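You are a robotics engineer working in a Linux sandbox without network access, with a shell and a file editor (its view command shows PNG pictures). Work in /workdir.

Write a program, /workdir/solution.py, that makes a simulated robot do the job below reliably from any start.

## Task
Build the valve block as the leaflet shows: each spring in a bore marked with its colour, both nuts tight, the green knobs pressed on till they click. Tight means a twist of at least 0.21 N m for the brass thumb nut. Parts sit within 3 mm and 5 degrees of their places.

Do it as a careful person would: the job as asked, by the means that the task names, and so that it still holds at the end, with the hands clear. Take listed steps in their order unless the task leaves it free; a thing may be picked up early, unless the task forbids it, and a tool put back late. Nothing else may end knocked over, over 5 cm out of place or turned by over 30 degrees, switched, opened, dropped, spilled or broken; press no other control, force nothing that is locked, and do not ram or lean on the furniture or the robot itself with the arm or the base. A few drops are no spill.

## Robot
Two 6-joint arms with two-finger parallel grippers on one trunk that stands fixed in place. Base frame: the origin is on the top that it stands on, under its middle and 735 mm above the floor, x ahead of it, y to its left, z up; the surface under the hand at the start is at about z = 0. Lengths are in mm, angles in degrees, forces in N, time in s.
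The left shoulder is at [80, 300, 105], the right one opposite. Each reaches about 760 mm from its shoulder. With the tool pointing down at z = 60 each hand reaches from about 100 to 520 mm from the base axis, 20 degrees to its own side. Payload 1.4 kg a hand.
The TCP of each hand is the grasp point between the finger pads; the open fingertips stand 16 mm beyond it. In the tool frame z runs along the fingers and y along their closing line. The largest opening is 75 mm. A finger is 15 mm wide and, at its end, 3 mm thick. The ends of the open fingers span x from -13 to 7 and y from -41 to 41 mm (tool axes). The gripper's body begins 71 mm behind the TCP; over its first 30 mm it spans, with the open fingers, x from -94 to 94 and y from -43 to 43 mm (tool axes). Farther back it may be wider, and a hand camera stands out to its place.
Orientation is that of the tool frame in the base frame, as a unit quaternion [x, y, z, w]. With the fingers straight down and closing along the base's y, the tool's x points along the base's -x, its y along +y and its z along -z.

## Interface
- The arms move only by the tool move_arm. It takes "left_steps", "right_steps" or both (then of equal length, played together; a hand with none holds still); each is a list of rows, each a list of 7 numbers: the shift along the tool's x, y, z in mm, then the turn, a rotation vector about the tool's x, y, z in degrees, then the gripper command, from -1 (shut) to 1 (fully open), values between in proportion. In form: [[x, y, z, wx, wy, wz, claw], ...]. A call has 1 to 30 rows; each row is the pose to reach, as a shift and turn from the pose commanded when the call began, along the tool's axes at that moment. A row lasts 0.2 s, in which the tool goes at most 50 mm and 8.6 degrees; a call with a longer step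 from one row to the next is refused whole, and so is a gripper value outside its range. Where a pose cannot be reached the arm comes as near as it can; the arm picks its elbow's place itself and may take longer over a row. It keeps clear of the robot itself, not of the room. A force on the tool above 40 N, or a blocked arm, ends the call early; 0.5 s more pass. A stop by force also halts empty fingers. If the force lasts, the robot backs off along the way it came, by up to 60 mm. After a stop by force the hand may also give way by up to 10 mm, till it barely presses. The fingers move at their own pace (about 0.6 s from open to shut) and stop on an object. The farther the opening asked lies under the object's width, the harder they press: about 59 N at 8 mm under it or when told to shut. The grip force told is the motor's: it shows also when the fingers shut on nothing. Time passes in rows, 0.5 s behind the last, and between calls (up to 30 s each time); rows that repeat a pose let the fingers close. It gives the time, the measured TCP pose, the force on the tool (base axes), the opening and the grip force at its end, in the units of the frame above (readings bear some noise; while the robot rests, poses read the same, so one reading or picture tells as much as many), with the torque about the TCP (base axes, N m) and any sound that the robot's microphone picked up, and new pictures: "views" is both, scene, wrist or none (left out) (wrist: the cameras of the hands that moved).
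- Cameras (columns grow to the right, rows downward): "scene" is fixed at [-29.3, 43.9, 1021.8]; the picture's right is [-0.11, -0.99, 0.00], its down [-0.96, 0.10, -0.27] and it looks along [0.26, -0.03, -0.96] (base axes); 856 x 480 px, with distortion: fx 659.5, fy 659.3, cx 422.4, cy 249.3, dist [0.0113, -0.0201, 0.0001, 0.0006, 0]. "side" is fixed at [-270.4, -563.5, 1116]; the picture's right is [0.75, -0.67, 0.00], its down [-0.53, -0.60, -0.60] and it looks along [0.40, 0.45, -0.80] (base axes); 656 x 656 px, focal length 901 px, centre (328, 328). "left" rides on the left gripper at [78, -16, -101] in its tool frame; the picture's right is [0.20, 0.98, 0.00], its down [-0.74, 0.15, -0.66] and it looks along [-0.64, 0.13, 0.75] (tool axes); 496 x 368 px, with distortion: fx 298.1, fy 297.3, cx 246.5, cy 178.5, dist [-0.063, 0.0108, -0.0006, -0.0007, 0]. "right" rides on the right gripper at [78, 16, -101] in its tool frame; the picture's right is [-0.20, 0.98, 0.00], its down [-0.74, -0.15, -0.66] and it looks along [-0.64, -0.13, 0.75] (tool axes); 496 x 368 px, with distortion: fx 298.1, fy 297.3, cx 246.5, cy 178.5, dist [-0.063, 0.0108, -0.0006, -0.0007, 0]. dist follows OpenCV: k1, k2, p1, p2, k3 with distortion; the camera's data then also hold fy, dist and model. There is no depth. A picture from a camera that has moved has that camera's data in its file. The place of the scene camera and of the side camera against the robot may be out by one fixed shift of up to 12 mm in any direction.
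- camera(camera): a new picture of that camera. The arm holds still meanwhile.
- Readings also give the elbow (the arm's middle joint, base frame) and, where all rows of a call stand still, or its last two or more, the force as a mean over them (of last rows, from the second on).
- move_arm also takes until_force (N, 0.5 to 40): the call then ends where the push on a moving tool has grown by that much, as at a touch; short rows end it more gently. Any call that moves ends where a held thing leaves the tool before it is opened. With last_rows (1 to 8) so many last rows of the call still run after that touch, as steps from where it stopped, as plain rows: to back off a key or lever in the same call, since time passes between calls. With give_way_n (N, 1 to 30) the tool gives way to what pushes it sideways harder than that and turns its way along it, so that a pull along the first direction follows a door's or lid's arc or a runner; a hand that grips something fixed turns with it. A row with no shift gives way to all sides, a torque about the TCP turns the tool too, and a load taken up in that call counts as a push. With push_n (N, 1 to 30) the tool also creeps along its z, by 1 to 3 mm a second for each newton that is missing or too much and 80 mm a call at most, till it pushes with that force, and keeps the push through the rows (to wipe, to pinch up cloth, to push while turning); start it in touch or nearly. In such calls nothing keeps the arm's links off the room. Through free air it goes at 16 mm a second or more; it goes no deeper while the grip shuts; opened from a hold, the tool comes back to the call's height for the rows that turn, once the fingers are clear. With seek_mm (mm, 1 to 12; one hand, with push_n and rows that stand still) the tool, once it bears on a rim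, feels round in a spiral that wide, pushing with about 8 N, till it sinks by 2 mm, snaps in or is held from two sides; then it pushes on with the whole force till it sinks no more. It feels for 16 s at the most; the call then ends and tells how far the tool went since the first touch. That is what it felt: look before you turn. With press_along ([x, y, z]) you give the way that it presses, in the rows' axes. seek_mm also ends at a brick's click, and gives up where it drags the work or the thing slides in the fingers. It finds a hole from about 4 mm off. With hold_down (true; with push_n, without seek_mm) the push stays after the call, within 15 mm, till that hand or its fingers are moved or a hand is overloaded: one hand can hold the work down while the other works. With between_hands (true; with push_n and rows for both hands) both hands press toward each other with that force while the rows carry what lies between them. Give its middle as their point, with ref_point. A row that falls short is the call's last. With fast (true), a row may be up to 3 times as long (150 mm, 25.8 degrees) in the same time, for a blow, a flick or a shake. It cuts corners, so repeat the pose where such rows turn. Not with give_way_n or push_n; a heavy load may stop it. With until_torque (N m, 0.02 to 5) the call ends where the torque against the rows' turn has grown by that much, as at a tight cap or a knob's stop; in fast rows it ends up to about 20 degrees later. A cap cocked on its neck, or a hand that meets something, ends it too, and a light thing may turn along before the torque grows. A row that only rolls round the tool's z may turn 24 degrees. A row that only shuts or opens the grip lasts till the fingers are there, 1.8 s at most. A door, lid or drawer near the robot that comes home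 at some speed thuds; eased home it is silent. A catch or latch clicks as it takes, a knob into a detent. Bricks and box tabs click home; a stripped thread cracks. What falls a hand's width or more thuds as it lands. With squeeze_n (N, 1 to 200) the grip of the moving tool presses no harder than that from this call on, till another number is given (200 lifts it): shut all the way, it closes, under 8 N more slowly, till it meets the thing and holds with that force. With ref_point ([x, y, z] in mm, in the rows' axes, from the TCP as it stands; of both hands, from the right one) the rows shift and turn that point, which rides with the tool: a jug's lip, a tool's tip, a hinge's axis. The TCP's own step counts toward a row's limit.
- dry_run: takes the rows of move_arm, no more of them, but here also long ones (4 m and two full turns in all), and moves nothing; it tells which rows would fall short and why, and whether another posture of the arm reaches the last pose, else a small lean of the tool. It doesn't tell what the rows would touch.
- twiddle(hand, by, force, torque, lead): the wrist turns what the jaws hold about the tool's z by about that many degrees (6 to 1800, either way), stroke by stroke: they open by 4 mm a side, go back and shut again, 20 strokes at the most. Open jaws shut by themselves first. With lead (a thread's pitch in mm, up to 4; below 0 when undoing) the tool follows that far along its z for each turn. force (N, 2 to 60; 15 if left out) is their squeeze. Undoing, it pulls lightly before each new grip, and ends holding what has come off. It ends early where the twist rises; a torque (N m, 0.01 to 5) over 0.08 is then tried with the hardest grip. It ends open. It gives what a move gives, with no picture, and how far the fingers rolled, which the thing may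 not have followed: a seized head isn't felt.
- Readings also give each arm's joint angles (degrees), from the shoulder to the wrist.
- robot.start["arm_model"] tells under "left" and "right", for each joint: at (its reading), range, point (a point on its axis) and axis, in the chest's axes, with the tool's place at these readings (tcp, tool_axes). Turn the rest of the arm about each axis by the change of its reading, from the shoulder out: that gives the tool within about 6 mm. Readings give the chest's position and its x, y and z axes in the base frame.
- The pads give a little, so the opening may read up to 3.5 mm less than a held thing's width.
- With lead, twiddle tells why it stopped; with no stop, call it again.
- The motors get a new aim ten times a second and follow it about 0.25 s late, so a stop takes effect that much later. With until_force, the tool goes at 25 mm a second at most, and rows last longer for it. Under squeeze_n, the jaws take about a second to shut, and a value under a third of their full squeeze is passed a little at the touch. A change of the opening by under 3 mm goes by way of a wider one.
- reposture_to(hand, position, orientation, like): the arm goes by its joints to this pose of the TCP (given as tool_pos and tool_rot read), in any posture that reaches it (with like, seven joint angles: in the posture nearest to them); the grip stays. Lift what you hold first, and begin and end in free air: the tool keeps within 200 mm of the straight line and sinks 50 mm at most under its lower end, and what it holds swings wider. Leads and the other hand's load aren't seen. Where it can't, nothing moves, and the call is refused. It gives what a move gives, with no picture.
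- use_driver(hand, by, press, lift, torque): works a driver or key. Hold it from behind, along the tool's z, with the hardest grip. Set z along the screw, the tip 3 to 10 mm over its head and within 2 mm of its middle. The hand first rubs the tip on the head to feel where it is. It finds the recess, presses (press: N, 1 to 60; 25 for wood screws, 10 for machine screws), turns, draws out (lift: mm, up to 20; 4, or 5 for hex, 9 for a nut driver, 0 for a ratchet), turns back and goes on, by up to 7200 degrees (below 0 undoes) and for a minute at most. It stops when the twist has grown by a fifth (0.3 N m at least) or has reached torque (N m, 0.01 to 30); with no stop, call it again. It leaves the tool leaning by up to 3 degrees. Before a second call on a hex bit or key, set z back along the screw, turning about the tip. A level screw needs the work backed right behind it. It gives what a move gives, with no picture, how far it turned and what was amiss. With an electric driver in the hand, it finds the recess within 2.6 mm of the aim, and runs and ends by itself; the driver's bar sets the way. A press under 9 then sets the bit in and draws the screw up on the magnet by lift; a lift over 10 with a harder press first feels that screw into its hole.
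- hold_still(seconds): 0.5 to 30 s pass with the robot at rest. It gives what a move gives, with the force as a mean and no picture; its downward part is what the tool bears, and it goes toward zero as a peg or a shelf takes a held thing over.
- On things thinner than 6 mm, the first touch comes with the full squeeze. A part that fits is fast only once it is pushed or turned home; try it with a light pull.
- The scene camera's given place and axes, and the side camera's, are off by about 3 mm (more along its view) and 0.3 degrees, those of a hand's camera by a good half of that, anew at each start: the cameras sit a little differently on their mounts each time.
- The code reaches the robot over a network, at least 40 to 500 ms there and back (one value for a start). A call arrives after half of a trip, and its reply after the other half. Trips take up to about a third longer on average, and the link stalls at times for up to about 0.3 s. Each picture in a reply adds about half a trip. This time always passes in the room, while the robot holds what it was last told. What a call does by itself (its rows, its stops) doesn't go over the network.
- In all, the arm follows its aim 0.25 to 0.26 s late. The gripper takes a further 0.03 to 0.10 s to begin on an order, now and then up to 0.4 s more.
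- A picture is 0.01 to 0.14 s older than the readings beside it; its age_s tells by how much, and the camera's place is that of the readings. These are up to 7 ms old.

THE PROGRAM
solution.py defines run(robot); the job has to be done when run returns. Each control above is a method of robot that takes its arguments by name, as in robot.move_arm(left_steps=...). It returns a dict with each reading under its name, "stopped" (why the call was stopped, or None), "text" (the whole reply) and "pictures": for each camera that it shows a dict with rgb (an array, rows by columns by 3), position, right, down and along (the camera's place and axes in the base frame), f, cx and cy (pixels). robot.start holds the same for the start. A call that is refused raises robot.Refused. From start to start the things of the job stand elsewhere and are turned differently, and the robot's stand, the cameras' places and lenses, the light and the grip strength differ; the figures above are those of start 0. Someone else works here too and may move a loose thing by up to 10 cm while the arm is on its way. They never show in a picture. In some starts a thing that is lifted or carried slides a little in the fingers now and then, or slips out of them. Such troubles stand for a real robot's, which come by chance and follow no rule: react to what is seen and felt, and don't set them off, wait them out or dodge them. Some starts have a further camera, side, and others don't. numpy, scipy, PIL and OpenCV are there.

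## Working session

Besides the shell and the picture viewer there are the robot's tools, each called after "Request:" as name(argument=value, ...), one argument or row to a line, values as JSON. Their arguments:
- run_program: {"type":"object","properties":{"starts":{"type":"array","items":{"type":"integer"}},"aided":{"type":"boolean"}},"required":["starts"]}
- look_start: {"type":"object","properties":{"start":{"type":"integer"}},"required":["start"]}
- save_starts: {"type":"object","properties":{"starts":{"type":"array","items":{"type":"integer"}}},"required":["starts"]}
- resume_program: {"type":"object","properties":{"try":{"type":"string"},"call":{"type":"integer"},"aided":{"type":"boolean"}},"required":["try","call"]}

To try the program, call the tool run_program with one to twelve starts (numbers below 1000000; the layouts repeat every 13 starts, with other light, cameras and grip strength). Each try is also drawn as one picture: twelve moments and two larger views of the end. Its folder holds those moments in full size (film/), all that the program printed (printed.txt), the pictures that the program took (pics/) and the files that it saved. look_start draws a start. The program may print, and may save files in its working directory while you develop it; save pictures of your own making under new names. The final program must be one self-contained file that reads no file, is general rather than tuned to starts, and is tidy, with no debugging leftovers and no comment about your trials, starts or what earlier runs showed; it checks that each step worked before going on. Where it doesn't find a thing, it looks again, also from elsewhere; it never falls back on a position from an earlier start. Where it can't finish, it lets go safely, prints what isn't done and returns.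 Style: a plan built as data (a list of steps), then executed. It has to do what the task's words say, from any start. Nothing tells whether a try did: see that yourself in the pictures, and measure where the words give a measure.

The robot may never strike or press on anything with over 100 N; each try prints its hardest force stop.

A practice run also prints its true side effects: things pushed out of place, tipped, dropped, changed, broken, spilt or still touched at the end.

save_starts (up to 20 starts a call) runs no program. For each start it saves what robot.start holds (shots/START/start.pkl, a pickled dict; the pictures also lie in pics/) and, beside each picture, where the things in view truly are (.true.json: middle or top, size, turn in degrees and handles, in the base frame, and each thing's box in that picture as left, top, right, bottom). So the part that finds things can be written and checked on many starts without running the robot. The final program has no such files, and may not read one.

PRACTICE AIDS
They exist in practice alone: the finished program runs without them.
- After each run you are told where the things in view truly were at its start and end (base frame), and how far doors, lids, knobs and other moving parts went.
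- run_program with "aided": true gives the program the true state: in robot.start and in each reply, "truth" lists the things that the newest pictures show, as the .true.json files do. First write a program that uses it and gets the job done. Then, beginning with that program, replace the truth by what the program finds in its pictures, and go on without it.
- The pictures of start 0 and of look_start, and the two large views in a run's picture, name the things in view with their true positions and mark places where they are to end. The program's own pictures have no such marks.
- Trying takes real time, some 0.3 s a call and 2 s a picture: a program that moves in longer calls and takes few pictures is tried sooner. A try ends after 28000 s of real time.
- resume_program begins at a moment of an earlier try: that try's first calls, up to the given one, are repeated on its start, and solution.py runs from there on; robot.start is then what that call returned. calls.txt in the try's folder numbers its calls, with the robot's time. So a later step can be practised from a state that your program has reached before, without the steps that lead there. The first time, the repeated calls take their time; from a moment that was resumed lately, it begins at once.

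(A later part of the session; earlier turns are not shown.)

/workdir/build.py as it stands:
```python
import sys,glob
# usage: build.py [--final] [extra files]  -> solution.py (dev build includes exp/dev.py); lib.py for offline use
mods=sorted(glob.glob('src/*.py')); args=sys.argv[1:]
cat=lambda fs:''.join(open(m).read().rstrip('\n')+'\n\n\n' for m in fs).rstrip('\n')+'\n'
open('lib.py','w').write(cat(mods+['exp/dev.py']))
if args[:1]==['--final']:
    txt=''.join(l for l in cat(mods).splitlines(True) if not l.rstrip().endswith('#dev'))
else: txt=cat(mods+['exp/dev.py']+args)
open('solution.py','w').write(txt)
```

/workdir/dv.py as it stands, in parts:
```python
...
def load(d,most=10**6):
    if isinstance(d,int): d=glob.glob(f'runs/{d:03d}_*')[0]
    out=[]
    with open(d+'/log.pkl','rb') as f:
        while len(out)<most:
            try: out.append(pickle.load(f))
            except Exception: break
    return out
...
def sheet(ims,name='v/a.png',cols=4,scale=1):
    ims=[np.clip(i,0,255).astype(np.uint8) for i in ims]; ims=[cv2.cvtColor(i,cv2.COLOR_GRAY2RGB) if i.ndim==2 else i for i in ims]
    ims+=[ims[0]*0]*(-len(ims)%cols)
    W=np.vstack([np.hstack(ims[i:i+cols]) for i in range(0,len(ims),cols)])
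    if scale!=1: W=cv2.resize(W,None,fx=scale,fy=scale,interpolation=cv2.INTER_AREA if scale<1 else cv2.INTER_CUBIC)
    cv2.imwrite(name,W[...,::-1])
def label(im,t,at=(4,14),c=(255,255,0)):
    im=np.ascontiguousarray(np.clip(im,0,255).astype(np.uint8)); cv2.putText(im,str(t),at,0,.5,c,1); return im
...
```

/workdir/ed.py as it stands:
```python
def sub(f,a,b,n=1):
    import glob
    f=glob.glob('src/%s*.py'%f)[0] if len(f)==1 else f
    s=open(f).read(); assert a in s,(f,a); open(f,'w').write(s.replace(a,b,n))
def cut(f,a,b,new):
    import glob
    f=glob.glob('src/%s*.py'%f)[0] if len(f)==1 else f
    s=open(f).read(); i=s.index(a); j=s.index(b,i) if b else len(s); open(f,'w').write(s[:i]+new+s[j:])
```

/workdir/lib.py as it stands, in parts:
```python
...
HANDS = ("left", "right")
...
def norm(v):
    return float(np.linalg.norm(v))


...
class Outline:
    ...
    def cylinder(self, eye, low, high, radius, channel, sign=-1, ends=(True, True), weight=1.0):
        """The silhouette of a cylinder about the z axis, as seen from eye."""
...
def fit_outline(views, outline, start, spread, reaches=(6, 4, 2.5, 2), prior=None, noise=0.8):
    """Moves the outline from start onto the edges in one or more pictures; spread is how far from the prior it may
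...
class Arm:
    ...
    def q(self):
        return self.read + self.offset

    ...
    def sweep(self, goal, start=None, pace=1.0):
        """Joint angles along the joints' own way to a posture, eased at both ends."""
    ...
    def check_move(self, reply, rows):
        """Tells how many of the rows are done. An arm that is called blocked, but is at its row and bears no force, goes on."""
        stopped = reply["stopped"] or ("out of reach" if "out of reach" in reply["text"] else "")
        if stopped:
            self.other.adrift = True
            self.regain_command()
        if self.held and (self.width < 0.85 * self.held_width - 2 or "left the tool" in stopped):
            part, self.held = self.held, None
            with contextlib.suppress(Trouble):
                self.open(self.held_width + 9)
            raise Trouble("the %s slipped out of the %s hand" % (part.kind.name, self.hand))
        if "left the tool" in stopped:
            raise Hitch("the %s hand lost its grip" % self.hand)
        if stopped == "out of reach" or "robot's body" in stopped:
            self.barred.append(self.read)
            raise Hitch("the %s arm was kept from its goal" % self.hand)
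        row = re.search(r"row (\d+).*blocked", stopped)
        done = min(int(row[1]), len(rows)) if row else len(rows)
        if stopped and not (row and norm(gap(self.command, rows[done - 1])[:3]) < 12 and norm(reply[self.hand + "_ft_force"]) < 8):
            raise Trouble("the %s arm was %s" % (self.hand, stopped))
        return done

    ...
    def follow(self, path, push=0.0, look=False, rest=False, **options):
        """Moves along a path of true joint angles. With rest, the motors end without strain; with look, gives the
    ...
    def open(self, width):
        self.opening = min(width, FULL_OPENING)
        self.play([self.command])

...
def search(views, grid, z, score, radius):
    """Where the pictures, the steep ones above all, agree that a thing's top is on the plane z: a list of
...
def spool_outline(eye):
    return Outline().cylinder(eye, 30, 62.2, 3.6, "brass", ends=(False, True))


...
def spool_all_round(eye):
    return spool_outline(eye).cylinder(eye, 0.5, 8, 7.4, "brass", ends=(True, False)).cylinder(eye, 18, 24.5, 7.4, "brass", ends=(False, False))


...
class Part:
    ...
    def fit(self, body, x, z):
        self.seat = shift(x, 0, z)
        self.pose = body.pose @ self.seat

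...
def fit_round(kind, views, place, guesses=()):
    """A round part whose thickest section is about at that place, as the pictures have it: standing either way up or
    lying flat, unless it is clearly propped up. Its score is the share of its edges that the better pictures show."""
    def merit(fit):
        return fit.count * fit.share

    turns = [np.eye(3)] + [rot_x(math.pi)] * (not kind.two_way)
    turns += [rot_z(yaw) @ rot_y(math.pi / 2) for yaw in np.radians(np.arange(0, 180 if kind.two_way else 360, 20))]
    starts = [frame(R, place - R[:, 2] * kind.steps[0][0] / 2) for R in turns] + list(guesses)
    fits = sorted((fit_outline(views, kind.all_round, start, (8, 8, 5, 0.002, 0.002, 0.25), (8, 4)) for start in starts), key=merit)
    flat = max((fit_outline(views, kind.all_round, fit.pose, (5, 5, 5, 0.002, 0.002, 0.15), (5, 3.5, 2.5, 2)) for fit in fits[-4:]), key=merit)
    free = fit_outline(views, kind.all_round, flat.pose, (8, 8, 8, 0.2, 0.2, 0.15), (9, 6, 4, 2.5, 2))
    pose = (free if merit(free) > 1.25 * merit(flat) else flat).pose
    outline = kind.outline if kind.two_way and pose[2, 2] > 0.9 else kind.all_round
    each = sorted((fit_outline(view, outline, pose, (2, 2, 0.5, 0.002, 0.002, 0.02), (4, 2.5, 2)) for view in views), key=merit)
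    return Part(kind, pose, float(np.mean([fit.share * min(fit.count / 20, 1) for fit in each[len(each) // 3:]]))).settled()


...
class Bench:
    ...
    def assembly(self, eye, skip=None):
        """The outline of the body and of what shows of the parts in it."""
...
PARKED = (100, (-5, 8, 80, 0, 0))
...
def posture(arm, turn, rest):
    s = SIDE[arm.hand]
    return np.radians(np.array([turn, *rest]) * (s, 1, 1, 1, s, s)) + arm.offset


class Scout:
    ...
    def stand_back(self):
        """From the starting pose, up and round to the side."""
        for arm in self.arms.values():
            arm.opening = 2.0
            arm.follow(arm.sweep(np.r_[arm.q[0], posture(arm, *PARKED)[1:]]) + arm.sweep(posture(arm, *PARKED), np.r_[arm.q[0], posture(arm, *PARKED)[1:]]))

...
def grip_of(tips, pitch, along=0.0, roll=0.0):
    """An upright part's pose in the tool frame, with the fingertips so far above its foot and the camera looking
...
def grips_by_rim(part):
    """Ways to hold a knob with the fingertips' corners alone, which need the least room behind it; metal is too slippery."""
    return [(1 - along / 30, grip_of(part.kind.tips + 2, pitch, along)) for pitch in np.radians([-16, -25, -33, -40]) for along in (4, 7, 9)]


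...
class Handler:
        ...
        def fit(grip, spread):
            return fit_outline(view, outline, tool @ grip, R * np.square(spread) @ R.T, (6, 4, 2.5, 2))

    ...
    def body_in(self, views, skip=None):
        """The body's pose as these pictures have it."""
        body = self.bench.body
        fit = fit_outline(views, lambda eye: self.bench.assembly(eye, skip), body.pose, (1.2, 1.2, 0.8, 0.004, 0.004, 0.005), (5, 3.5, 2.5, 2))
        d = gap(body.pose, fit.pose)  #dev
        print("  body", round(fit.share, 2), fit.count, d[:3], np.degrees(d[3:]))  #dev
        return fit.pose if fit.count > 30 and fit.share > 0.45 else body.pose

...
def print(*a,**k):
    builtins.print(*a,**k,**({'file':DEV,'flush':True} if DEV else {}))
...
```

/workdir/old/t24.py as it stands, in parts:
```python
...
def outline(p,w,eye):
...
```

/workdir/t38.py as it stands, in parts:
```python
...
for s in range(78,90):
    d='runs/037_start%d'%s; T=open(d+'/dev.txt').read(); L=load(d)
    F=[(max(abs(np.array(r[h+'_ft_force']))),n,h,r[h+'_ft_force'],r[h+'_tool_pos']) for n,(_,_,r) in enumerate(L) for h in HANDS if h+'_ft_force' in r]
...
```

```bash
cd /workdir && python3 - <<'E'
from ed import *
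sub('h','''    return spool_outline(eye).cylinder(eye, 0.5, 8, 7.4, "brass", ends=(True, False)).cylinder(eye, 18, 24.5, 7.4, "brass", ends=(False, False))''',
'''    outline = spool_outline(eye).cylinder(eye, 0.5, 8, 7.4, "brass", ends=(True, False))
    return outline.cylinder(eye, 18, 24.5, 7.4, "brass", ends=(False, False))''')
sub('h','''    flat = max((fit_outline(views, kind.all_round, fit.pose, (5, 5, 5, 0.002, 0.002, 0.15), (5, 3.5, 2.5, 2)) for fit in fits[-4:]), key=merit)''',
'''    fits = [fit_outline(views, kind.all_round, fit.pose, (5, 5, 5, 0.002, 0.002, 0.15), (5, 3.5, 2.5, 2)) for fit in fits[-4:]]
    flat = max(fits, key=merit)''')
sub('j','''            arm.follow(arm.sweep(np.r_[arm.q[0], posture(arm, *PARKED)[1:]]) + arm.sweep(posture(arm, *PARKED), np.r_[arm.q[0], posture(arm, *PARKED)[1:]]))''',
'''            raised = np.r_[arm.q[0], posture(arm, *PARKED)[1:]]
            arm.follow(arm.sweep(raised) + arm.sweep(posture(arm, *PARKED), raised))''')
sub('k','''    return [(1 - along / 30, grip_of(part.kind.tips + 2, pitch, along)) for pitch in np.radians([-16, -25, -33, -40]) for along in (4, 7, 9)]''',
'''    return [(1 - along / 30, grip_of(part.kind.tips + 2, pitch, along))
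            for pitch in np.radians([-16, -25, -33, -40]) for along in (4, 7, 9)]''')
sub('l','''        fit = fit_outline(views, lambda eye: self.bench.assembly(eye, skip), body.pose, (1.2, 1.2, 0.8, 0.004, 0.004, 0.005), (5, 3.5, 2.5, 2))''',
'''        fit = fit_outline(views, lambda eye: self.bench.assembly(eye, skip), body.pose,
                          (1.2, 1.2, 0.8, 0.004, 0.004, 0.005), (5, 3.5, 2.5, 2))''')
E
python3 build.py --final && python3 lint.py | sed -n 1,6p; python3 build.py; cp -r src old/src_041
```

```text
unused top []
unused local liner_crown {'eye'}
unused local gasket_outline {'eye'}
unused local cover_crown {'eye'}
long lines [] lines 2478
[]
```

Request:
run_program(
  starts=[91,92,93,94,95,96,97,98,99,100,101,128],
)

```text
start 91: the program ran to its end; ended at 2293 s after 853 calls; force stops 0; side effects: none; picture: runs/041_start91/film.png
truly, at the start (base frame, mm): valve liner middle [322.0, 127.0, 22.0], turned -74.0 degrees; valve spring middle [230.0, -148.0, 29.0], turned -95.0 degrees; valve spool middle [286.0, -114.0, 37.0], turned -95.0 degrees; valve liner middle [376.0, -85.0, 22.0], turned 2.0 degrees; valve spring middle [234.0, -109.0, 29.0], turned -95.0 degrees; valve spool middle [282.0, -153.0, 37.0], turned -95.0 degrees; valve liner middle [226.0, 389.0, 22.0], turned -151.0 degrees; valve spring middle [227.0, -188.0, 29.0], turned -95.0 degrees; valve spool middle [278.0, -193.0, 37.0], turned -95.0 degrees; valve liner middle [307.0, 34.0, 22.0], turned -86.0 degrees; valve spring middle [223.0, -228.0, 29.0], turned -95.0 degrees; valve spool middle [275.0, -233.0, 37.0], turned -95.0 degrees; fibre gasket middle [297.0, 285.0, 15.0], turned -92.0 degrees; valve cover middle [238.0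, 251.0, 21.0], turned 178.0 degrees; spool knob middle [224.0, 231.0, 8.0], turned -61.0 degrees; spool knob middle [-17.0, -150.0, 8.0], turned -164.0 degrees
truly, at the end (base frame, mm): valve liner middle [210.0, 31.0, 30.0], turned -44.0 degrees; valve spring middle [211.0, 107.0, 17.0], turned 45.0 degrees; valve spool middle [210.0, 69.0, 58.0], turned 6.0 degrees; valve liner middle [210.0, -7.0, 30.0], turned -28.0 degrees; valve spring middle [209.0, 69.0, 17.0], turned -156.0 degrees; valve spool middle [210.0, -7.0, 58.0], turned -126.0 degrees; valve liner middle [210.0, 69.0, 30.0], turned 167.0 degrees; valve spring middle [210.0, 30.0, 17.0], turned -120.0 degrees; valve spool middle [210.0, 31.0, 58.0], turned 45.0 degrees; valve liner middle [210.0, 107.0, 30.0], turned -25.0 degrees; valve spool middle [210.0, 107.0, 58.0], turned -95.0 degrees; fibre gasket middle [209.0, 49.0, 51.0], turned -90.0 degrees; valve cover middle [210.0, 49.0, 58.0], turned 90.0 degrees; spool knob middle [210.0, 107.0, 88.0], turned -53.0 degrees; spool knob middle [210.0, 31.0, 88.0], turned -144.0 degrees; spool knob middle [210.0, -7.0, 88.0], turned 10.0 degrees
left 0 calls 853 wall 2875 cpu 231
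TROUBLE call 106 liner 19.0: the liner slipped out of the left hand
TROUBLE call 174 liner 19.0: the liner is not where it was
TROUBLE call 772 knob 57.0: no knob is to be seen

start 92: the program ran to its end; ended at 2412 s after 824 calls; force stops 0; side effects: none; picture: runs/041_start92/film.png
truly, at the start (base frame, mm): valve liner middle [281.0, 170.0, 22.0], turned -31.0 degrees; valve spring middle [284.0, -321.0, 29.0], turned -71.0 degrees; valve spool middle [320.0, -266.0, 37.0], turned -71.0 degrees; valve liner middle [329.0, -170.0, 22.0], turned -123.0 degrees; valve spring middle [271.0, -283.0, 29.0], turned -71.0 degrees; valve spool middle [333.0, -304.0, 37.0], turned -71.0 degrees; valve liner middle [58.0, 131.0, 22.0], turned 140.0 degrees; valve spring middle [296.0, -359.0, 29.0], turned -71.0 degrees; valve spool middle [346.0, -342.0, 37.0], turned -71.0 degrees; valve liner middle [221.0, 251.0, 22.0], turned -178.0 degrees; valve spring middle [309.0, -396.0, 29.0], turned -71.0 degrees; valve spool middle [359.0, -380.0, 37.0], turned -71.0 degrees; fibre gasket middle [349.0, 151.0, 21.0], turned -86.0 degrees; valve cover middle [311.0, 325.0, 15.0], turned -96.0 degrees; spool knob middle [73.0, -172.0, 8.0], turned 173.0 degrees; spool knob middle [475.0, -447.0, 8.0], turned -56.0 degrees
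truly, at the end (base frame, mm): valve liner middle [260.0, -81.0, 30.0], turned -171.0 degrees; valve spring middle [261.0, -43.0, 17.0], turned -70.0 degrees; valve spool middle [260.0, -43.0, 58.0], turned -81.0 degrees; valve liner middle [260.0, -157.0, 30.0], turned -154.0 degrees; valve spring middle [260.0, -81.0, 17.0], turned -80.0 degrees; valve spool middle [260.0, -157.0, 58.0], turned -72.0 degrees; valve liner middle [260.0, -119.0, 30.0], turned 121.0 degrees; valve spring middle [259.0, -119.0, 17.0], turned -64.0 degrees; valve spool middle [260.0, -119.0, 58.0], turned -61.0 degrees; valve liner middle [260.0, -43.0, 30.0], turned -12.0 degrees; valve spring middle [259.0, -157.0, 17.0], turned -52.0 degrees; valve spool middle [259.0, -81.0, 58.0], turned -61.0 degrees; fibre gasket middle [260.0, -99.0, 51.0], turned -90.0 degrees; valve cover middle [260.0, -100.0, 58.0], turned 90.0 degrees; spool knob middle [259.0, -81.0, 88.0], turned -88.0 degrees; spool knob middle [260.0, -119.0, 88.0], turned -37.0 degrees
left 0 calls 824 wall 2998 cpu 225
TROUBLE call 116 liner 57.0: the liner slipped out of the left hand
TROUBLE call 184 liner 57.0: the liner slipped out of the left hand

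start 93: the program ran to its end; ended at 1637 s after 654 calls; force stops 0; side effects: none; picture: runs/041_start93/film.png
truly, at the start (base frame, mm): valve liner middle [194.0, 35.0, 22.0], turned 84.0 degrees; valve spring middle [248.0, -204.0, 29.0], turned -91.0 degrees; valve spool middle [301.0, -165.0, 37.0], turned -91.0 degrees; valve liner middle [209.0, 164.0, 22.0], turned 97.0 degrees; valve spring middle [249.0, -164.0, 29.0], turned -91.0 degrees; valve spool middle [300.0, -205.0, 37.0], turned -91.0 degrees; valve liner middle [322.0, 37.0, 22.0], turned -25.0 degrees; valve spring middle [248.0, -244.0, 29.0], turned -91.0 degrees; valve spool middle [300.0, -245.0, 37.0], turned -91.0 degrees; valve liner middle [420.0, 58.0, 22.0], turned 78.0 degrees; valve spring middle [247.0, -284.0, 29.0], turned -91.0 degrees; valve spool middle [299.0, -285.0, 37.0], turned -91.0 degrees; fibre gasket middle [315.0, 262.0, 15.0], turned -85.0 degrees; valve cover middle [418.0, -101.0, 6.0], turned -77.0 degrees; spool knob middle [329.0, -44.0, 8.0], turned -169.0 degrees; spool knob middle [496.0, -324.0, 8.0], turned 12.0 degrees
truly, at the end (base frame, mm): valve liner middle [260.0, 19.0, 30.0], turned -16.0 degrees; valve spring middle [259.0, -56.0, 17.0], turned -119.0 degrees; valve spool middle [260.0, -57.0, 58.0], turned -120.0 degrees; valve liner middle [260.0, -57.0, 30.0], turned 37.0 degrees; valve spring middle [260.0, -18.0, 17.0], turned -120.0 degrees; valve spool middle [260.0, -19.0, 58.0], turned -121.0 degrees; valve liner middle [260.0, 57.0, 30.0], turned 5.0 degrees; valve spring middle [261.0, 19.0, 17.0], turned -111.0 degrees; valve spool middle [261.0, 18.0, 58.0], turned 69.0 degrees; valve liner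 middle [260.0, -19.0, 30.0], turned 98.0 degrees; valve spring middle [261.0, 57.0, 17.0], turned 68.0 degrees; valve spool middle [260.0, 57.0, 58.0], turned 79.0 degrees; fibre gasket middle [260.0, 0.0, 51.0], turned -90.0 degrees; valve cover middle [260.0, 0.0, 58.0], turned -90.0 degrees; spool knob middle [260.0, -19.0, 88.0], turned 152.0 degrees; spool knob middle [261.0, 18.0, 88.0], turned 12.0 degrees
left 0 calls 654 wall 2084 cpu 124

start 94: the program ran to its end; ended at 2377 s after 811 calls; force stops 0; side effects: none; picture: runs/041_start94/film.png
truly, at the start (base frame, mm): valve liner middle [241.0, 325.0, 22.0], turned 129.0 degrees; valve spring middle [342.0, -278.0, 29.0], turned -92.0 degrees; valve spool middle [395.0, -240.0, 37.0], turned -92.0 degrees; valve liner middle [360.0, -166.0, 22.0], turned 48.0 degrees; valve spring middle [343.0, -239.0, 29.0], turned -92.0 degrees; valve spool middle [394.0, -280.0, 37.0], turned -92.0 degrees; valve liner middle [151.0, 167.0, 22.0], turned 164.0 degrees; valve spring middle [341.0, -318.0, 29.0], turned -92.0 degrees; valve spool middle [393.0, -320.0, 37.0], turned -92.0 degrees; valve liner middle [481.0, -142.0, 22.0], turned 90.0 degrees; valve spring middle [339.0, -358.0, 29.0], turned -92.0 degrees; valve spool middle [391.0, -360.0, 37.0], turned -92.0 degrees; fibre gasket middle [334.0, 103.0, 15.0], turned -88.0 degrees; valve cover middle [322.0, 186.0, 22.0], turned -151.0 degrees; spool knob middle [347.0, -436.0, 8.0], turned -144.0 degrees; spool knob middle [438.0, -17.0, 8.0], turned 119.0 degrees
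truly, at the end (base frame, mm): valve spring middle [260.0, -43.0, 17.0], turned -92.0 degrees; valve spool middle [260.0, -81.0, 58.0], turned -102.0 degrees; valve liner middle [260.0, -157.0, 30.0], turned 28.0 degrees; valve spring middle [261.0, -81.0, 17.0], turned -103.0 degrees; valve spool middle [260.0, -157.0, 58.0], turned -92.0 degrees; valve liner middle [260.0, -119.0, 30.0], turned -176.0 degrees; valve spring middle [260.0, -119.0, 17.0], turned -92.0 degrees; valve spool middle [260.0, -119.0, 58.0], turned -92.0 degrees; valve liner middle [260.0, -43.0, 30.0], turned -41.0 degrees; valve spring middle [260.0, -157.0, 17.0], turned -81.0 degrees; valve spool middle [260.0, -43.0, 58.0], turned -82.0 degrees; fibre gasket middle [260.0, -101.0, 51.0], turned -90.0 degrees; valve cover middle [260.0, -101.0, 58.0], turned 90.0 degrees; spool knob middle [260.0, -158.0, 88.0], turned -113.0 degrees; spool knob middle [260.0, -43.0, 88.0], turned 179.0 degrees; spool knob middle [260.0, -81.0, 88.0], turned -62.0 degrees
left 0 calls 811 wall 2919 cpu 210
TROUBLE call 273 cover 0.0: the cover is not where it was
TROUBLE call 504 nut 100.0: the nut slipped out of the right hand

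start 95: the program ran to its end; ended at 2043 s after 839 calls; force stops 0; side effects: none; picture: runs/041_start95/film.png
truly, at the start (base frame, mm): valve liner middle [431.0, 64.0, 22.0], turned -148.0 degrees; valve spring middle [269.0, -207.0, 29.0], turned -94.0 degrees; valve spool middle [324.0, -170.0, 37.0], turned -94.0 degrees; valve liner middle [331.0, -36.0, 22.0], turned 67.0 degrees; valve spring middle [272.0, -167.0, 29.0], turned -94.0 degrees; valve spool middle [321.0, -210.0, 37.0], turned -94.0 degrees; valve liner middle [145.0, 259.0, 22.0], turned -118.0 degrees; valve spring middle [267.0, -247.0, 29.0], turned -94.0 degrees; valve spool middle [319.0, -250.0, 37.0], turned -94.0 degrees; valve liner middle [360.0, 396.0, 22.0], turned 55.0 degrees; valve spring middle [265.0, -287.0, 29.0], turned -94.0 degrees; valve spool middle [316.0, -290.0, 37.0], turned -94.0 degrees; fibre gasket middle [364.0, 189.0, 30.0], turned -91.0 degrees; valve cover middle [446.0, 293.0, 17.0], turned 10.0 degrees; spool knob middle [133.0, 47.0, 8.0], turned -152.0 degrees; spool knob middle [370.0, -109.0, 8.0], turned -90.0 degrees
truly, at the end (base frame, mm): valve spring middle [260.0, 58.0, 17.0], turned -103.0 degrees; valve spool middle [260.0, -57.0, 58.0], turned 36.0 degrees; valve liner middle [260.0, 57.0, 30.0], turned 47.0 degrees; valve spring middle [260.0, -19.0, 17.0], turned -122.0 degrees; valve spool middle [260.0, 57.0, 58.0], turned -103.0 degrees; valve liner middle [260.0, -57.0, 30.0], turned -167.0 degrees; valve spring middle [261.0, 19.0, 17.0], turned 48.0 degrees; valve spool middle [260.0, 19.0, 58.0], turned -83.0 degrees; valve liner middle [260.0, 19.0, 30.0], turned 36.0 degrees; valve spring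 middle [260.0, -57.0, 17.0], turned -94.0 degrees; valve spool middle [260.0, -19.0, 58.0], turned -84.0 degrees; fibre gasket middle [260.0, 0.0, 51.0], turned -90.0 degrees; valve cover middle [260.0, -1.0, 58.0], turned 90.0 degrees; spool knob middle [260.0, 57.0, 88.0], turned -82.0 degrees; spool knob middle [260.0, -19.0, 88.0], turned -121.0 degrees; spool knob middle [260.0, -57.0, 88.0], turned -152.0 degrees
left 0 calls 839 wall 2510 cpu 186
TROUBLE call 204 liner 57.0: the liner would not go in
TROUBLE call 208 liner 57.0: the liner slipped out of the left hand

start 96: the program ran to its end; ended at 1655 s after 632 calls; force stops 0; side effects: none; picture: runs/041_start96/film.png
truly, at the start (base frame, mm): valve liner middle [173.0, -152.0, 22.0], turned 137.0 degrees; valve spring middle [252.0, -412.0, 29.0], turned -105.0 degrees; valve spool middle [313.0, -387.0, 37.0], turned -105.0 degrees; valve liner middle [404.0, -118.0, 22.0], turned -130.0 degrees; valve spring middle [263.0, -373.0, 29.0], turned -105.0 degrees; valve spool middle [303.0, -426.0, 37.0], turned -105.0 degrees; valve liner middle [188.0, -38.0, 22.0], turned -126.0 degrees; valve spring middle [242.0, -451.0, 29.0], turned -105.0 degrees; valve spool middle [292.0, -464.0, 37.0], turned -105.0 degrees; valve liner middle [247.0, 139.0, 22.0], turned 95.0 degrees; valve spring middle [232.0, -489.0, 29.0], turned -105.0 degrees; valve spool middle [282.0, -503.0, 37.0], turned -105.0 degrees; fibre gasket middle [343.0, 43.0, 15.0], turned -84.0 degrees; valve cover middle [112.0, 39.0, 6.0], turned 88.0 degrees; spool knob middle [406.0, -473.0, 8.0], turned 165.0 degrees; spool knob middle [204.0, -224.0, 8.0], turned 15.0 degrees
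truly, at the end (base frame, mm): valve liner middle [260.0, -181.0, 30.0], turned 87.0 degrees; valve spring middle [259.0, -143.0, 17.0], turned -68.0 degrees; valve spool middle [260.0, -257.0, 58.0], turned -85.0 degrees; valve liner middle [260.0, -257.0, 30.0], turned -160.0 degrees; valve spring middle [259.0, -219.0, 17.0], turned -85.0 degrees; valve spool middle [260.0, -182.0, 58.0], turned -75.0 degrees; valve liner middle [260.0, -219.0, 30.0], turned 164.0 degrees; valve spring middle [260.0, -181.0, 17.0], turned -66.0 degrees; valve spool middle [260.0, -143.0, 58.0], turned -65.0 degrees; valve liner middle [260.0, -143.0, 30.0], turned 135.0 degrees; valve spring middle [260.0, -257.0, 17.0], turned -55.0 degrees; valve spool middle [260.0, -219.0, 58.0], turned -65.0 degrees; fibre gasket middle [260.0, -200.0, 51.0], turned -90.0 degrees; valve cover middle [260.0, -200.0, 58.0], turned 90.0 degrees; spool knob middle [260.0, -257.0, 88.0], turned -166.0 degrees; spool knob middle [260.0, -143.0, 88.0], turned -136.0 degrees
left 0 calls 632 wall 2186 cpu 121

start 97: the program ran to its end; ended at 1920 s after 693 calls; force stops 0; side effects: none; picture: runs/041_start97/film.png
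truly, at the start (base frame, mm): valve liner middle [63.0, -86.0, 22.0], turned 83.0 degrees; valve spring middle [252.0, -301.0, 29.0], turned -84.0 degrees; valve spool middle [299.0, -256.0, 37.0], turned -84.0 degrees; valve liner middle [97.0, 139.0, 22.0], turned 167.0 degrees; valve spring middle [247.0, -261.0, 29.0], turned -84.0 degrees; valve spool middle [303.0, -295.0, 37.0], turned -84.0 degrees; valve liner middle [232.0, 94.0, 22.0], turned 16.0 degrees; valve spring middle [256.0, -341.0, 29.0], turned -84.0 degrees; valve spool middle [308.0, -335.0, 37.0], turned -84.0 degrees; valve liner middle [144.0, 23.0, 22.0], turned -39.0 degrees; valve spring middle [260.0, -380.0, 29.0], turned -84.0 degrees; valve spool middle [312.0, -375.0, 37.0], turned -84.0 degrees; fibre gasket middle [346.0, 123.0, 21.0], turned -94.0 degrees; valve cover middle [320.0, 314.0, 14.0], turned -74.0 degrees; spool knob middle [388.0, -163.0, 8.0], turned -116.0 degrees; spool knob middle [432.0, -440.0, 8.0], turned 112.0 degrees
truly, at the end (base frame, mm): valve spring middle [260.0, -157.0, 17.0], turned -83.0 degrees; valve spool middle [260.0, -119.0, 58.0], turned -94.0 degrees; valve liner middle [260.0, -43.0, 30.0], turned 67.0 degrees; valve spring middle [260.0, -80.0, 17.0], turned -94.0 degrees; valve spool middle [260.0, -43.0, 58.0], turned -84.0 degrees; valve liner middle [260.0, -81.0, 30.0], turned 7.0 degrees; valve spring middle [259.0, -119.0, 17.0], turned -83.0 degrees; valve spool middle [260.0, -157.0, 58.0], turned -74.0 degrees; valve liner middle [260.0, -157.0, 30.0], turned -119.0 degrees; valve spring middle [260.0, -42.0, 17.0], turned -65.0 degrees; valve spool middle [260.0, -81.0, 58.0], turned -64.0 degrees; fibre gasket middle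 [260.0, -100.0, 51.0], turned -90.0 degrees; valve cover middle [261.0, -99.0, 58.0], turned -90.0 degrees; spool knob middle [260.0, -157.0, 88.0], turned -136.0 degrees; spool knob middle [260.0, -119.0, 88.0], turned 137.0 degrees; spool knob middle [260.0, -81.0, 88.0], turned -164.0 degrees
left 0 calls 693 wall 2282 cpu 133
TROUBLE call 583 knob -19.0: the knob is not where it was

start 98: the program ran to its end; ended at 1803 s after 691 calls; force stops 0; side effects: none; picture: runs/041_start98/film.png
truly, at the start (base frame, mm): valve liner middle [123.0, 69.0, 22.0], turned 95.0 degrees; valve spring middle [296.0, -311.0, 29.0], turned -85.0 degrees; valve spool middle [344.0, -267.0, 37.0], turned -85.0 degrees; valve liner middle [319.0, -119.0, 22.0], turned -150.0 degrees; valve spring middle [293.0, -272.0, 29.0], turned -85.0 degrees; valve spool middle [348.0, -307.0, 37.0], turned -85.0 degrees; valve liner middle [260.0, 163.0, 22.0], turned -165.0 degrees; valve spring middle [299.0, -351.0, 29.0], turned -85.0 degrees; valve spool middle [351.0, -347.0, 37.0], turned -85.0 degrees; valve liner middle [209.0, 287.0, 22.0], turned 26.0 degrees; valve spring middle [302.0, -391.0, 29.0], turned -85.0 degrees; valve spool middle [354.0, -387.0, 37.0], turned -85.0 degrees; fibre gasket middle [346.0, 199.0, 15.0], turned -98.0 degrees; valve cover middle [428.0, -30.0, 14.0], turned 95.0 degrees; spool knob middle [441.0, -146.0, 8.0], turned -100.0 degrees; spool knob middle [129.0, -178.0, 8.0], turned -24.0 degrees
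truly, at the end (base frame, mm): valve liner middle [260.0, -69.0, 30.0], turned 15.0 degrees; valve spring middle [259.0, -107.0, 17.0], turned -85.0 degrees; valve spool middle [260.0, -107.0, 58.0], turned -96.0 degrees; valve liner middle [260.0, -107.0, 30.0], turned -180.0 degrees; valve spring middle [259.0, -31.0, 17.0], turned -96.0 degrees; valve spool middle [260.0, -69.0, 58.0], turned -85.0 degrees; valve liner middle [260.0, -31.0, 30.0], turned -135.0 degrees; valve spring middle [259.0, -69.0, 17.0], turned -67.0 degrees; valve spool middle [260.0, -31.0, 58.0], turned -75.0 degrees; valve liner middle [260.0, 7.0, 30.0], turned 16.0 degrees; valve spring middle [260.0, 7.0, 17.0], turned -65.0 degrees; valve spool middle [260.0, 7.0, 58.0], turned -66.0 degrees; fibre gasket middle [259.0, -50.0, 51.0], turned -90.0 degrees; valve cover middle [260.0, -50.0, 58.0], turned 90.0 degrees; spool knob middle [260.0, -31.0, 88.0], turned -110.0 degrees; spool knob middle [260.0, -69.0, 88.0], turned -64.0 degrees
left 0 calls 691 wall 2186 cpu 125
TROUBLE call 416 nut 100.0: the nut is not where it was

start 99: the program ran to its end; ended at 1935 s after 692 calls; force stops 0; side effects: none; picture: runs/041_start99/film.png
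truly, at the start (base frame, mm): valve liner middle [223.0, 276.0, 22.0], turned 97.0 degrees; valve spring middle [331.0, -208.0, 29.0], turned -94.0 degrees; valve spool middle [385.0, -172.0, 37.0], turned -94.0 degrees; valve liner middle [272.0, 231.0, 22.0], turned 0.0 degrees; valve spring middle [334.0, -168.0, 29.0], turned -94.0 degrees; valve spool middle [382.0, -212.0, 37.0], turned -94.0 degrees; valve liner middle [180.0, 328.0, 22.0], turned -61.0 degrees; valve spring middle [328.0, -248.0, 29.0], turned -94.0 degrees; valve spool middle [379.0, -252.0, 37.0], turned -94.0 degrees; valve liner middle [495.0, 317.0, 22.0], turned 149.0 degrees; valve spring middle [325.0, -288.0, 29.0], turned -94.0 degrees; valve spool middle [376.0, -292.0, 37.0], turned -94.0 degrees; fibre gasket middle [334.0, 188.0, 15.0], turned -93.0 degrees; valve cover middle [450.0, 25.0, 15.0], turned -94.0 degrees; spool knob middle [416.0, -77.0, 11.0], turned 27.0 degrees; spool knob middle [376.0, -400.0, 8.0], turned -99.0 degrees
truly, at the end (base frame, mm): valve liner middle [260.0, -57.0, 30.0], turned -73.0 degrees; valve spring middle [259.0, -57.0, 17.0], turned -113.0 degrees; valve spool middle [260.0, 19.0, 58.0], turned 55.0 degrees; valve liner middle [260.0, 19.0, 30.0], turned 31.0 degrees; valve spring middle [260.0, -20.0, 17.0], turned -124.0 degrees; valve spool middle [260.0, 57.0, 58.0], turned -95.0 degrees; valve liner middle [260.0, -19.0, 30.0], turned -90.0 degrees; valve spring middle [259.0, 19.0, 17.0], turned -109.0 degrees; valve spool middle [260.0, -58.0, 58.0], turned -104.0 degrees; valve liner middle [260.0, 57.0, 30.0], turned 59.0 degrees; valve spring middle [261.0, 57.0, 17.0], turned -90.0 degrees; valve spool middle [260.0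, -19.0, 58.0], turned -95.0 degrees; fibre gasket middle [261.0, 0.0, 51.0], turned -90.0 degrees; valve cover middle [260.0, -1.0, 58.0], turned -90.0 degrees; spool knob middle [260.0, -58.0, 88.0], turned -6.0 degrees; spool knob middle [260.0, 57.0, 88.0], turned 38.0 degrees
left 0 calls 692 wall 2351 cpu 140
TROUBLE call 89 liner -19.0: the liner is not where it was

start 100: the program ran to its end; ended at 1787 s after 653 calls; force stops 0; side effects: none; picture: runs/041_start100/film.png
truly, at the start (base frame, mm): valve liner middle [329.0, -1.0, 22.0], turned 5.0 degrees; valve spring middle [254.0, -270.0, 29.0], turned -69.0 degrees; valve spool middle [289.0, -214.0, 37.0], turned -69.0 degrees; valve liner middle [289.0, 455.0, 22.0], turned 94.0 degrees; valve spring middle [240.0, -232.0, 29.0], turned -69.0 degrees; valve spool middle [303.0, -251.0, 37.0], turned -69.0 degrees; valve liner middle [135.0, -19.0, 22.0], turned 22.0 degrees; valve spring middle [268.0, -307.0, 29.0], turned -69.0 degrees; valve spool middle [317.0, -289.0, 37.0], turned -69.0 degrees; valve liner middle [177.0, 125.0, 22.0], turned -51.0 degrees; valve spring middle [282.0, -345.0, 29.0], turned -69.0 degrees; valve spool middle [331.0, -326.0, 37.0], turned -69.0 degrees; fibre gasket middle [337.0, 210.0, 15.0], turned -88.0 degrees; valve cover middle [445.0, 286.0, 20.0], turned -6.0 degrees; spool knob middle [128.0, -250.0, 8.0], turned 59.0 degrees; spool knob middle [384.0, -55.0, 8.0], turned -76.0 degrees
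truly, at the end (base frame, mm): valve liner middle [261.0, 57.0, 30.0], turned 54.0 degrees; valve spring middle [260.0, -57.0, 17.0], turned -79.0 degrees; valve spool middle [261.0, 57.0, 58.0], turned 90.0 degrees; valve liner middle [260.0, -19.0, 30.0], turned 65.0 degrees; valve spring middle [260.0, -19.0, 17.0], turned -90.0 degrees; valve spool middle [260.0, -19.0, 58.0], turned -80.0 degrees; valve liner middle [260.0, 19.0, 30.0], turned -58.0 degrees; valve spring middle [260.0, 19.0, 17.0], turned -69.0 degrees; valve spool middle [260.0, -57.0, 58.0], turned -70.0 degrees; valve liner middle [260.0, -57.0, 30.0], turned 159.0 degrees; valve spring middle [260.0, 57.0, 17.0], turned -62.0 degrees; valve spool middle [260.0, 19.0, 58.0], turned 110.0 degrees; fibre gasket middle [260.0, 1.0, 51.0], turned -90.0 degrees; valve cover middle [260.0, 0.0, 58.0], turned -90.0 degrees; spool knob middle [260.0, -57.0, 88.0], turned -132.0 degrees; spool knob middle [261.0, 57.0, 88.0], turned -126.0 degrees
left 0 calls 653 wall 2231 cpu 138

start 101: the program ran to its end; ended at 1807 s after 650 calls; force stops 0; side effects: none; picture: runs/041_start101/film.png
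truly, at the start (base frame, mm): valve liner middle [351.0, 266.0, 22.0], turned 108.0 degrees; valve spring middle [192.0, 28.0, 29.0], turned -70.0 degrees; valve spool middle [227.0, 84.0, 37.0], turned -70.0 degrees; valve liner middle [160.0, 299.0, 22.0], turned 24.0 degrees; valve spring middle [179.0, 66.0, 29.0], turned -70.0 degrees; valve spool middle [241.0, 46.0, 37.0], turned -70.0 degrees; valve liner middle [250.0, 669.0, 22.0], turned -144.0 degrees; valve spring middle [206.0, -9.0, 29.0], turned -70.0 degrees; valve spool middle [255.0, 9.0, 37.0], turned -70.0 degrees; valve liner middle [525.0, 592.0, 22.0], turned 43.0 degrees; valve spring middle [219.0, -47.0, 29.0], turned -70.0 degrees; valve spool middle [268.0, -29.0, 37.0], turned -70.0 degrees; fibre gasket middle [345.0, 535.0, 15.0], turned -82.0 degrees; valve cover middle [151.0, 528.0, 6.0], turned -72.0 degrees; spool knob middle [319.0, 379.0, 8.0], turned -50.0 degrees; spool knob middle [293.0, 156.0, 8.0], turned -87.0 degrees
truly, at the end (base frame, mm): valve liner middle [260.0, 243.0, 30.0], turned 118.0 degrees; valve spring middle [261.0, 243.0, 17.0], turned -11.0 degrees; valve spool middle [260.0, 243.0, 58.0], turned -20.0 degrees; valve liner middle [260.0, 319.0, 30.0], turned -5.0 degrees; valve spring middle [260.0, 281.0, 17.0], turned -10.0 degrees; valve spool middle [261.0, 281.0, 58.0], turned -9.0 degrees; valve liner middle [260.0, 281.0, 30.0], turned 166.0 degrees; valve spring middle [259.0, 319.0, 17.0], turned 0.0 degrees; valve spool middle [260.0, 319.0, 58.0], turned -10.0 degrees; valve liner middle [260.0, 357.0, 30.0], turned 3.0 degrees; valve spring middle [260.0, 357.0, 17.0], turned 0.0 degrees; valve spool middle [260.0, 357.0, 58.0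], turned 20.0 degrees; fibre gasket middle [260.0, 300.0, 51.0], turned -90.0 degrees; valve cover middle [260.0, 300.0, 58.0], turned -90.0 degrees; spool knob middle [260.0, 243.0, 88.0], turned -70.0 degrees; spool knob middle [260.0, 319.0, 88.0], turned -57.0 degrees
left 0 calls 650 wall 2161 cpu 123
TROUBLE call 88 liner -19.0: the liner is not where it was

start 128: the program ran to its end; ended at 2729 s after 939 calls; force stops 0; side effects: none; picture: runs/041_start128/film.png
truly, at the start (base frame, mm): valve liner middle [113.0, 455.0, 22.0], turned 57.0 degrees; valve spring middle [234.0, -125.0, 29.0], turned -90.0 degrees; valve spool middle [286.0, -85.0, 37.0], turned -90.0 degrees; valve liner middle [337.0, 150.0, 22.0], turned 81.0 degrees; valve spring middle [234.0, -85.0, 29.0], turned -90.0 degrees; valve spool middle [286.0, -125.0, 37.0], turned -90.0 degrees; valve liner middle [399.0, 141.0, 22.0], turned 137.0 degrees; valve spring middle [234.0, -165.0, 29.0], turned -90.0 degrees; valve spool middle [286.0, -165.0, 37.0], turned -90.0 degrees; valve liner middle [345.0, 84.0, 22.0], turned 134.0 degrees; valve spring middle [234.0, -205.0, 29.0], turned -90.0 degrees; valve spool middle [286.0, -205.0, 37.0], turned -90.0 degrees; fibre gasket middle [351.0, 327.0, 15.0], turned -94.0 degrees; valve cover middle [265.0, 351.0, 6.0], turned 88.0 degrees; spool knob middle [365.0, -240.0, 8.0], turned 21.0 degrees; spool knob middle [400.0, -104.0, 8.0], turned 51.0 degrees
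truly, at the end (base frame, mm): valve liner middle [260.0, 157.0, 30.0], turned -13.0 degrees; valve spring middle [260.0, 43.0, 17.0], turned -150.0 degrees; valve spool middle [260.0, 43.0, 58.0], turned -119.0 degrees; valve liner middle [260.0, 43.0, 30.0], turned 113.0 degrees; valve spring middle [259.0, 81.0, 17.0], turned -79.0 degrees; valve spool middle [260.0, 81.0, 58.0], turned -39.0 degrees; valve liner middle [260.0, 81.0, 30.0], turned 157.0 degrees; valve spring middle [260.0, 119.0, 17.0], turned -41.0 degrees; valve spool middle [260.0, 119.0, 58.0], turned -79.0 degrees; valve liner middle [260.0, 119.0, 30.0], turned 149.0 degrees; valve spring middle [260.0, 157.0, 17.0], turned -32.0 degrees; valve spool middle [260.0, 157.0, 58.0], turned -83.0 degrees; fibre gasket middle [261.0, 100.0, 51.0], turned 90.0 degrees; valve cover middle [261.0, 100.0, 58.0], turned -90.0 degrees; spool knob middle [260.0, 119.0, 88.0], turned 162.0 degrees; spool knob middle [260.0, 43.0, 88.0], turned 41.0 degrees
left 0 calls 937 wall 3400 cpu 322
TROUBLE call 295 spool 57.0: the spool slipped out of the right hand
TROUBLE call 420 nut -100.0: the nut is not where it was
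TROUBLE call 487 nut -100.0: the left arm was kept from its goal
TROUBLE call 494 nut -100.0: the left arm was kept from its goal
```

```bash
cd /workdir; ls runs/041_start91/film; cat > t44.py <<'E'
from dv import *
import re,sys
ims=[]
for d in sorted(glob.glob('runs/%s_start*'%sys.argv[1]),key=lambda d:int(d.split('start')[1])):
    T=open(d+'/dev.txt').read(); L=load(d)
    F=sorted(((norm(r[h+'_ft_force']),n) for n,(_,_,r) in enumerate(L) for h in HANDS if h+'_ft_force' in r))[::-1]
    tw=re.findall(r'twist \d+ ([\d.]+) ([\d.-]+).*\n  tight after turns ([\d.]+)',T)
    heard=[r['heard'] for _,_,r in L if r.get('heard')]
    print(d[5:],'F',[(round(f),n) for f,n in F[:2]],'twist',tw,'snaps',sum('snap' in h or 'click' in h for h in heard),[h for h in heard if 'snap' not in h],re.search(r"\['.*'\]",T)[0].replace("'",''),T.count('Traceback'))
    del L
E
python3 t44.py 041; grep -h -E "^## (TROUBLE|relay|drag|stopped|press|REFUSED)" runs/041_start128/dev.txt runs/041_start95/dev.txt runs/041_start91/dev.txt runs/041_start94/dev.txt| cut -c1-170
```

```text
00_0s.png
01_55s.png
02_106s.png
03_174s.png
04_332s.png
05_518s.png
06_720s.png
07_979s.png
08_1212s.png
09_1505s.png
10_1855s.png
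11_2293s.png
041_start91 F [(7, 415), (7, 435)] twist [('0.48', '0.52', '6.3'), ('0.53', '0.44', '6.5')] snaps 4 [] [red, blue, blue, red] 0
041_start92 F [(7, 444), (6, 617)] twist [('0.42', '0.46', '6.5'), ('0.49', '0.44', '6.3')] snaps 4 [] [red, blue, blue, red] 0
041_start93 F [(7, 119), (7, 636)] twist [('0.49', '0.43', '6.5'), ('0.45', '0.46', '6.3')] snaps 4 [] [red, blue, blue, red] 0
041_start94 F [(17, 576), (8, 577)] twist [('0.46', '0.45', '6.5'), ('0.59', '0.44', '6.3')] snaps 4 [] [red, blue, blue, red] 0
041_start95 F [(9, 492), (7, 499)] twist [('0.52', '0.54', '6.3'), ('0.54', '0.52', '6.5')] snaps 4 [] [red, blue, blue, red] 0
041_start96 F [(6, 258), (6, 548)] twist [('0.48', '0.54', '7.2'), ('0.5', '0.49', '6.5')] snaps 4 [] [red, blue, blue, red] 0
041_start97 F [(7, 688), (6, 256)] twist [('0.5', '0.49', '6.5'), ('0.5', '0.43', '6.3')] snaps 4 [] [red, blue, blue, red] 0
041_start98 F [(7, 638), (7, 616)] twist [('0.48', '0.5', '6.5'), ('0.6', '0.45', '6.5')] snaps 4 [] [red, blue, blue, red] 0
041_start99 F [(6, 671), (6, 243)] twist [('0.47', '0.45', '6.5'), ('0.42', '0.49', '6.3')] snaps 4 [] [red, blue, blue, red] 0
041_start100 F [(8, 589), (6, 287)] twist [('0.48', '0.48', '6.3'), ('0.57', '0.49', '6.5')] snaps 4 [] [red, blue, blue, red] 0
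041_start101 F [(6, 67), (6, 492)] twist [('0.46', '0.43', '6.5'), ('0.5', '0.47', '6.5')] snaps 4 [] [red, blue, blue, red] 0
041_start128 F [(8, 673), (7, 706)] twist [('0.46', '0.44', '6.3'), ('0.49', '0.44', '6.1')] snaps 4 [] [red, blue, blue, red] 0
## stopped stopped in row 8 (left hand): the held thing left the tool; the commanded pose is now the measured one call 106
## TROUBLE call 108 liner 19.0: the liner slipped out of the left hand
## stopped stopped in row 5 (right hand): the held thing left the tool; the commanded pose is now the measured one call 293
## TROUBLE call 295 spool 57.0: the spool slipped out of the right hand
## TROUBLE call 420 nut -100.0: the nut is not where it was
## REFUSED reposture_to it found no way there; nothing moved
## TROUBLE call 487 nut -100.0: the left arm was kept from its goal
## REFUSED reposture_to it found no way there; nothing moved
## TROUBLE call 494 nut -100.0: the left arm was kept from its goal
## drag nut [ 146.82 -301.76    0.  ] by [35.69  4.7   0.  ] right tool z [-0.32 -0.22 -0.92] call 643
## TROUBLE call 204 liner 57.0: the liner would not go in
## stopped stopped in row 20 (left hand): the held thing left the tool; the commanded pose is now the measured one call 206
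## TROUBLE call 208 liner 57.0: the liner slipped out of the left hand
## relay liner [371.97  11.22  12.5 ] [-0.97 -0.25  0.  ] -> [197.52  -0.67  11.55] [-0.34  0.94  0.  ] call 271
## relay liner [189.48  19.65  12.5 ] [-0.35  0.94 -0.  ] -> [370. -40.   0.] [-0. -0.  1.] call 284
## relay cover [446.12 295.09  16.27] [0.03 0.16 0.99] -> [170. 140.   0.] [0. 0. 1.] call 420
## stopped stopped in row 5 (left hand): the held thing left the tool; the commanded pose is now the measured one call 104
## TROUBLE call 106 liner 19.0: the liner slipped out of the left hand
## TROUBLE call 174 liner 19.0: the liner is not where it was
## relay cover [239.05 252.06  20.15] [-0.03 -0.02  1.  ] -> [210. 420.   0.] [0. 0. 1.] call 384
## TROUBLE call 772 knob 57.0: no knob is to be seen
## relay cover [319.72 186.65  20.44] [0. 0. 1.] -> [170.   0.   0.] [0. 0. 1.] call 226
## TROUBLE call 273 cover 0.0: the cover is not where it was
## stopped stopped in row 16 (right hand): the held thing left the tool; the commanded pose is now the measured one call 502
## TROUBLE call 504 nut 100.0: the nut slipped out of the right hand
## relay nut [ 302.59 -362.13    8.01] [-0. -0. -1.] -> [ 151.39 -107.87   13.54] [-0.17  0.98 -0.03] call 568
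## relay nut [149.3  -98.55  13.4 ] [-0.17  0.98  0.  ] -> [ 330.14 -119.76    0.43] [-0.02 -0.03  1.  ] call 582
```

```bash
cd /workdir && grep -n -A28 "TROUBLE call 420" runs/041_start128/dev.txt | cut -c1-200; python3 - <<'E'
from dv import *
L=load('runs/041_start128',500)
for n in range(480,498):
    name,kw,r=L[n]; t=[l for l in r['text'].split('\n') if 'reach' in l]
    print(n,name,[k for k in kw if 'steps' in k],r.get('left_tool_pos'),r.get('right_tool_pos'),list(r.get('pictures',{})),t)
ims=[]
for d in sorted(glob.glob('runs/041_start*'),key=lambda d:int(d.split('start')[1])):
    f=sorted(glob.glob(d+'/film/11_*'))[0]; im=cv2.imread(f)[...,::-1]; ims.append(label(cv2.resize(im,(520,292),interpolation=cv2.INTER_AREA),d[5:]))
print(im.shape); sheet(ims,cols=3)
E
```

```text
270:## TROUBLE call 420 nut -100.0: the nut is not where it was
271-body [260.33  99.05  50.  ] 90.08 ['red', 'blue', 'blue', 'red'] call 478
272-  left True [-0.62  0.49  0.27 -1.18  3.19 -0.22] [-1.9  -6.01  0.81] [-0.32 -1.18 -0.  ]
273-  right True [ 0.48  0.27  0.45 -0.77 -1.45 -3.44] [ 0.82 -1.37 -1.52] [ 0.2  -1.26 -0.  ]
274-  liner (220,-476,0 0.38 M)
275-  red spring 
276-  blue spring 
277-  spool (412,-410,0 0.21 M) (382,-432,0 0.15 M) (-16,-82,0 0.15 M)
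278-  gasket 
279-  cover 
280-  nut (146,-300,0 0.92) (-28,-92,0 0.71 M) (217,-837,18 0.55 M L)
281-  knob (398,-104,0 0.98) (364,-242,0 0.97) (76,56,0 0.97) (462,-28,0 0.96)
282-## stock 5 2 2 7 1 1 3 4
283-Step(action='screw on', kind='nut', x=-100.0) call 478 t 1507.0 1599.3
284-  examine nut [-28.14 -91.68   8.  ] [(0.96, array([-26.78, -92.28,   8.  ]), array([-0.,  0.,  1.]), 9)] call 482
285-  pick nut left merit 0.72 score 0.71 [-26.78 -92.28   0.  ] tilt 8 yaw -61 gape 45 call 482
286-## REFUSED reposture_to it found no way there; nothing moved
287-screw on the nut: the left arm was kept from its goal
288-## TROUBLE call 487 nut -100.0: the left arm was kept from its goal
289-Step(action='screw on', kind='nut', x=-100.0) call 487 t 1700.4 1664.6
290-  pick nut left merit 0.58 score 0.71 [-26.78 -92.28   0.  ] tilt 8 yaw -51 gape 45 call 487
291-## REFUSED reposture_to it found no way there; nothing moved
292-  sight nut 0.8 44 [-1.19  0.27  0.28] [-0.01 -0.   -0.  ]
293-  reached [-0.25  0.39 -1.53]
294-  width 26.7 36.8 [-0.36  0.28 -1.43]
295-  grip 0.97 34 [-0.48 -0.04 -0.17] [-0.  0. -0.] w 26.4 | slid 0.94 34 [-1.82 -0.06  0.01] -6.5
296-screw on the nut: the left arm was kept from its goal
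297-## TROUBLE call 494 nut -100.0: the left arm was kept from its goal
298-  grip 0.91 31 [ 0.26 -0.07 -0.18] [-0.01 -0.05 -0.  ] w 26.4 | slid 0.97 36 [-0.8  -0.07 -0.55] -7.2
480 move_arm ['right_steps'] [19.6, 529.0, 172.2] [25.7, -103.1, 95.0] ['right'] []
481 move_arm ['right_steps'] [19.6, 529.0, 172.2] [-28.8, -147.0, 96.0] ['right'] []
482 move_arm ['right_steps'] [19.6, 529.1, 172.2] [-72.8, -158.8, 169.6] ['right'] []
483 move_arm ['right_steps'] [19.7, 529.1, 172.2] [103.9, -521.9, 207.2] [] []
484 move_arm ['right_steps'] [19.6, 529.1, 172.2] [19.9, -526.0, 172.7] [] []
485 move_arm ['left_steps'] [330.3, 334.7, 237.3] [19.7, -525.6, 171.0] [] []
486 move_arm ['left_steps'] [-26.9, -90.6, 133.7] [19.7, -525.5, 170.8] [] []
487 move_arm ['left_steps'] [-26.1, -83.0, 108.2] [19.7, -525.5, 170.7] ['left'] ["left hand out of reach, approached as far as the arm can: row 3 (row 3: the arm would meet the robot's body; short by 4.0 mm and 2.0 degrees)"]
488 move_arm ['left_steps'] [-30.6, -83.9, 55.4] [19.4, -525.2, 170.6] ['left'] []
489 reposture_to [] [-30.6, -83.9, 55.5] [19.4, -525.2, 170.6] [] []
490 move_arm ['left_steps'] [-29.6, -85.7, 36.3] [19.4, -525.2, 170.5] [] []
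491 move_arm ['left_steps'] [-29.5, -85.6, 36.2] [19.4, -525.2, 170.5] [] []
492 move_arm ['left_steps'] [-28.0, -84.1, 57.9] [19.4, -525.2, 170.5] ['left'] []
493 move_arm ['left_steps'] [-26.3, -83.4, 119.2] [19.4, -525.1, 170.4] [] ["left hand out of reach, approached as far as the arm can: row 5 (row 5: the arm would meet the robot's body; short by 8.0 mm and 2.0 degrees)"]
494 reposture_to [] [-26.7, -83.9, 118.7] [19.4, -525.1, 170.4] [] []
495 move_arm ['left_steps'] [369.5, 155.0, 252.1] [19.3, -525.1, 170.2] [] []
496 move_arm ['left_steps'] [328.4, 102.7, 46.6] [19.4, -525.1, 170.2] ['left'] []
497 move_arm ['left_steps'] [328.5, 102.0, 32.7] [19.4, -525.1, 170.1] [] []
(400, 640, 3)
```

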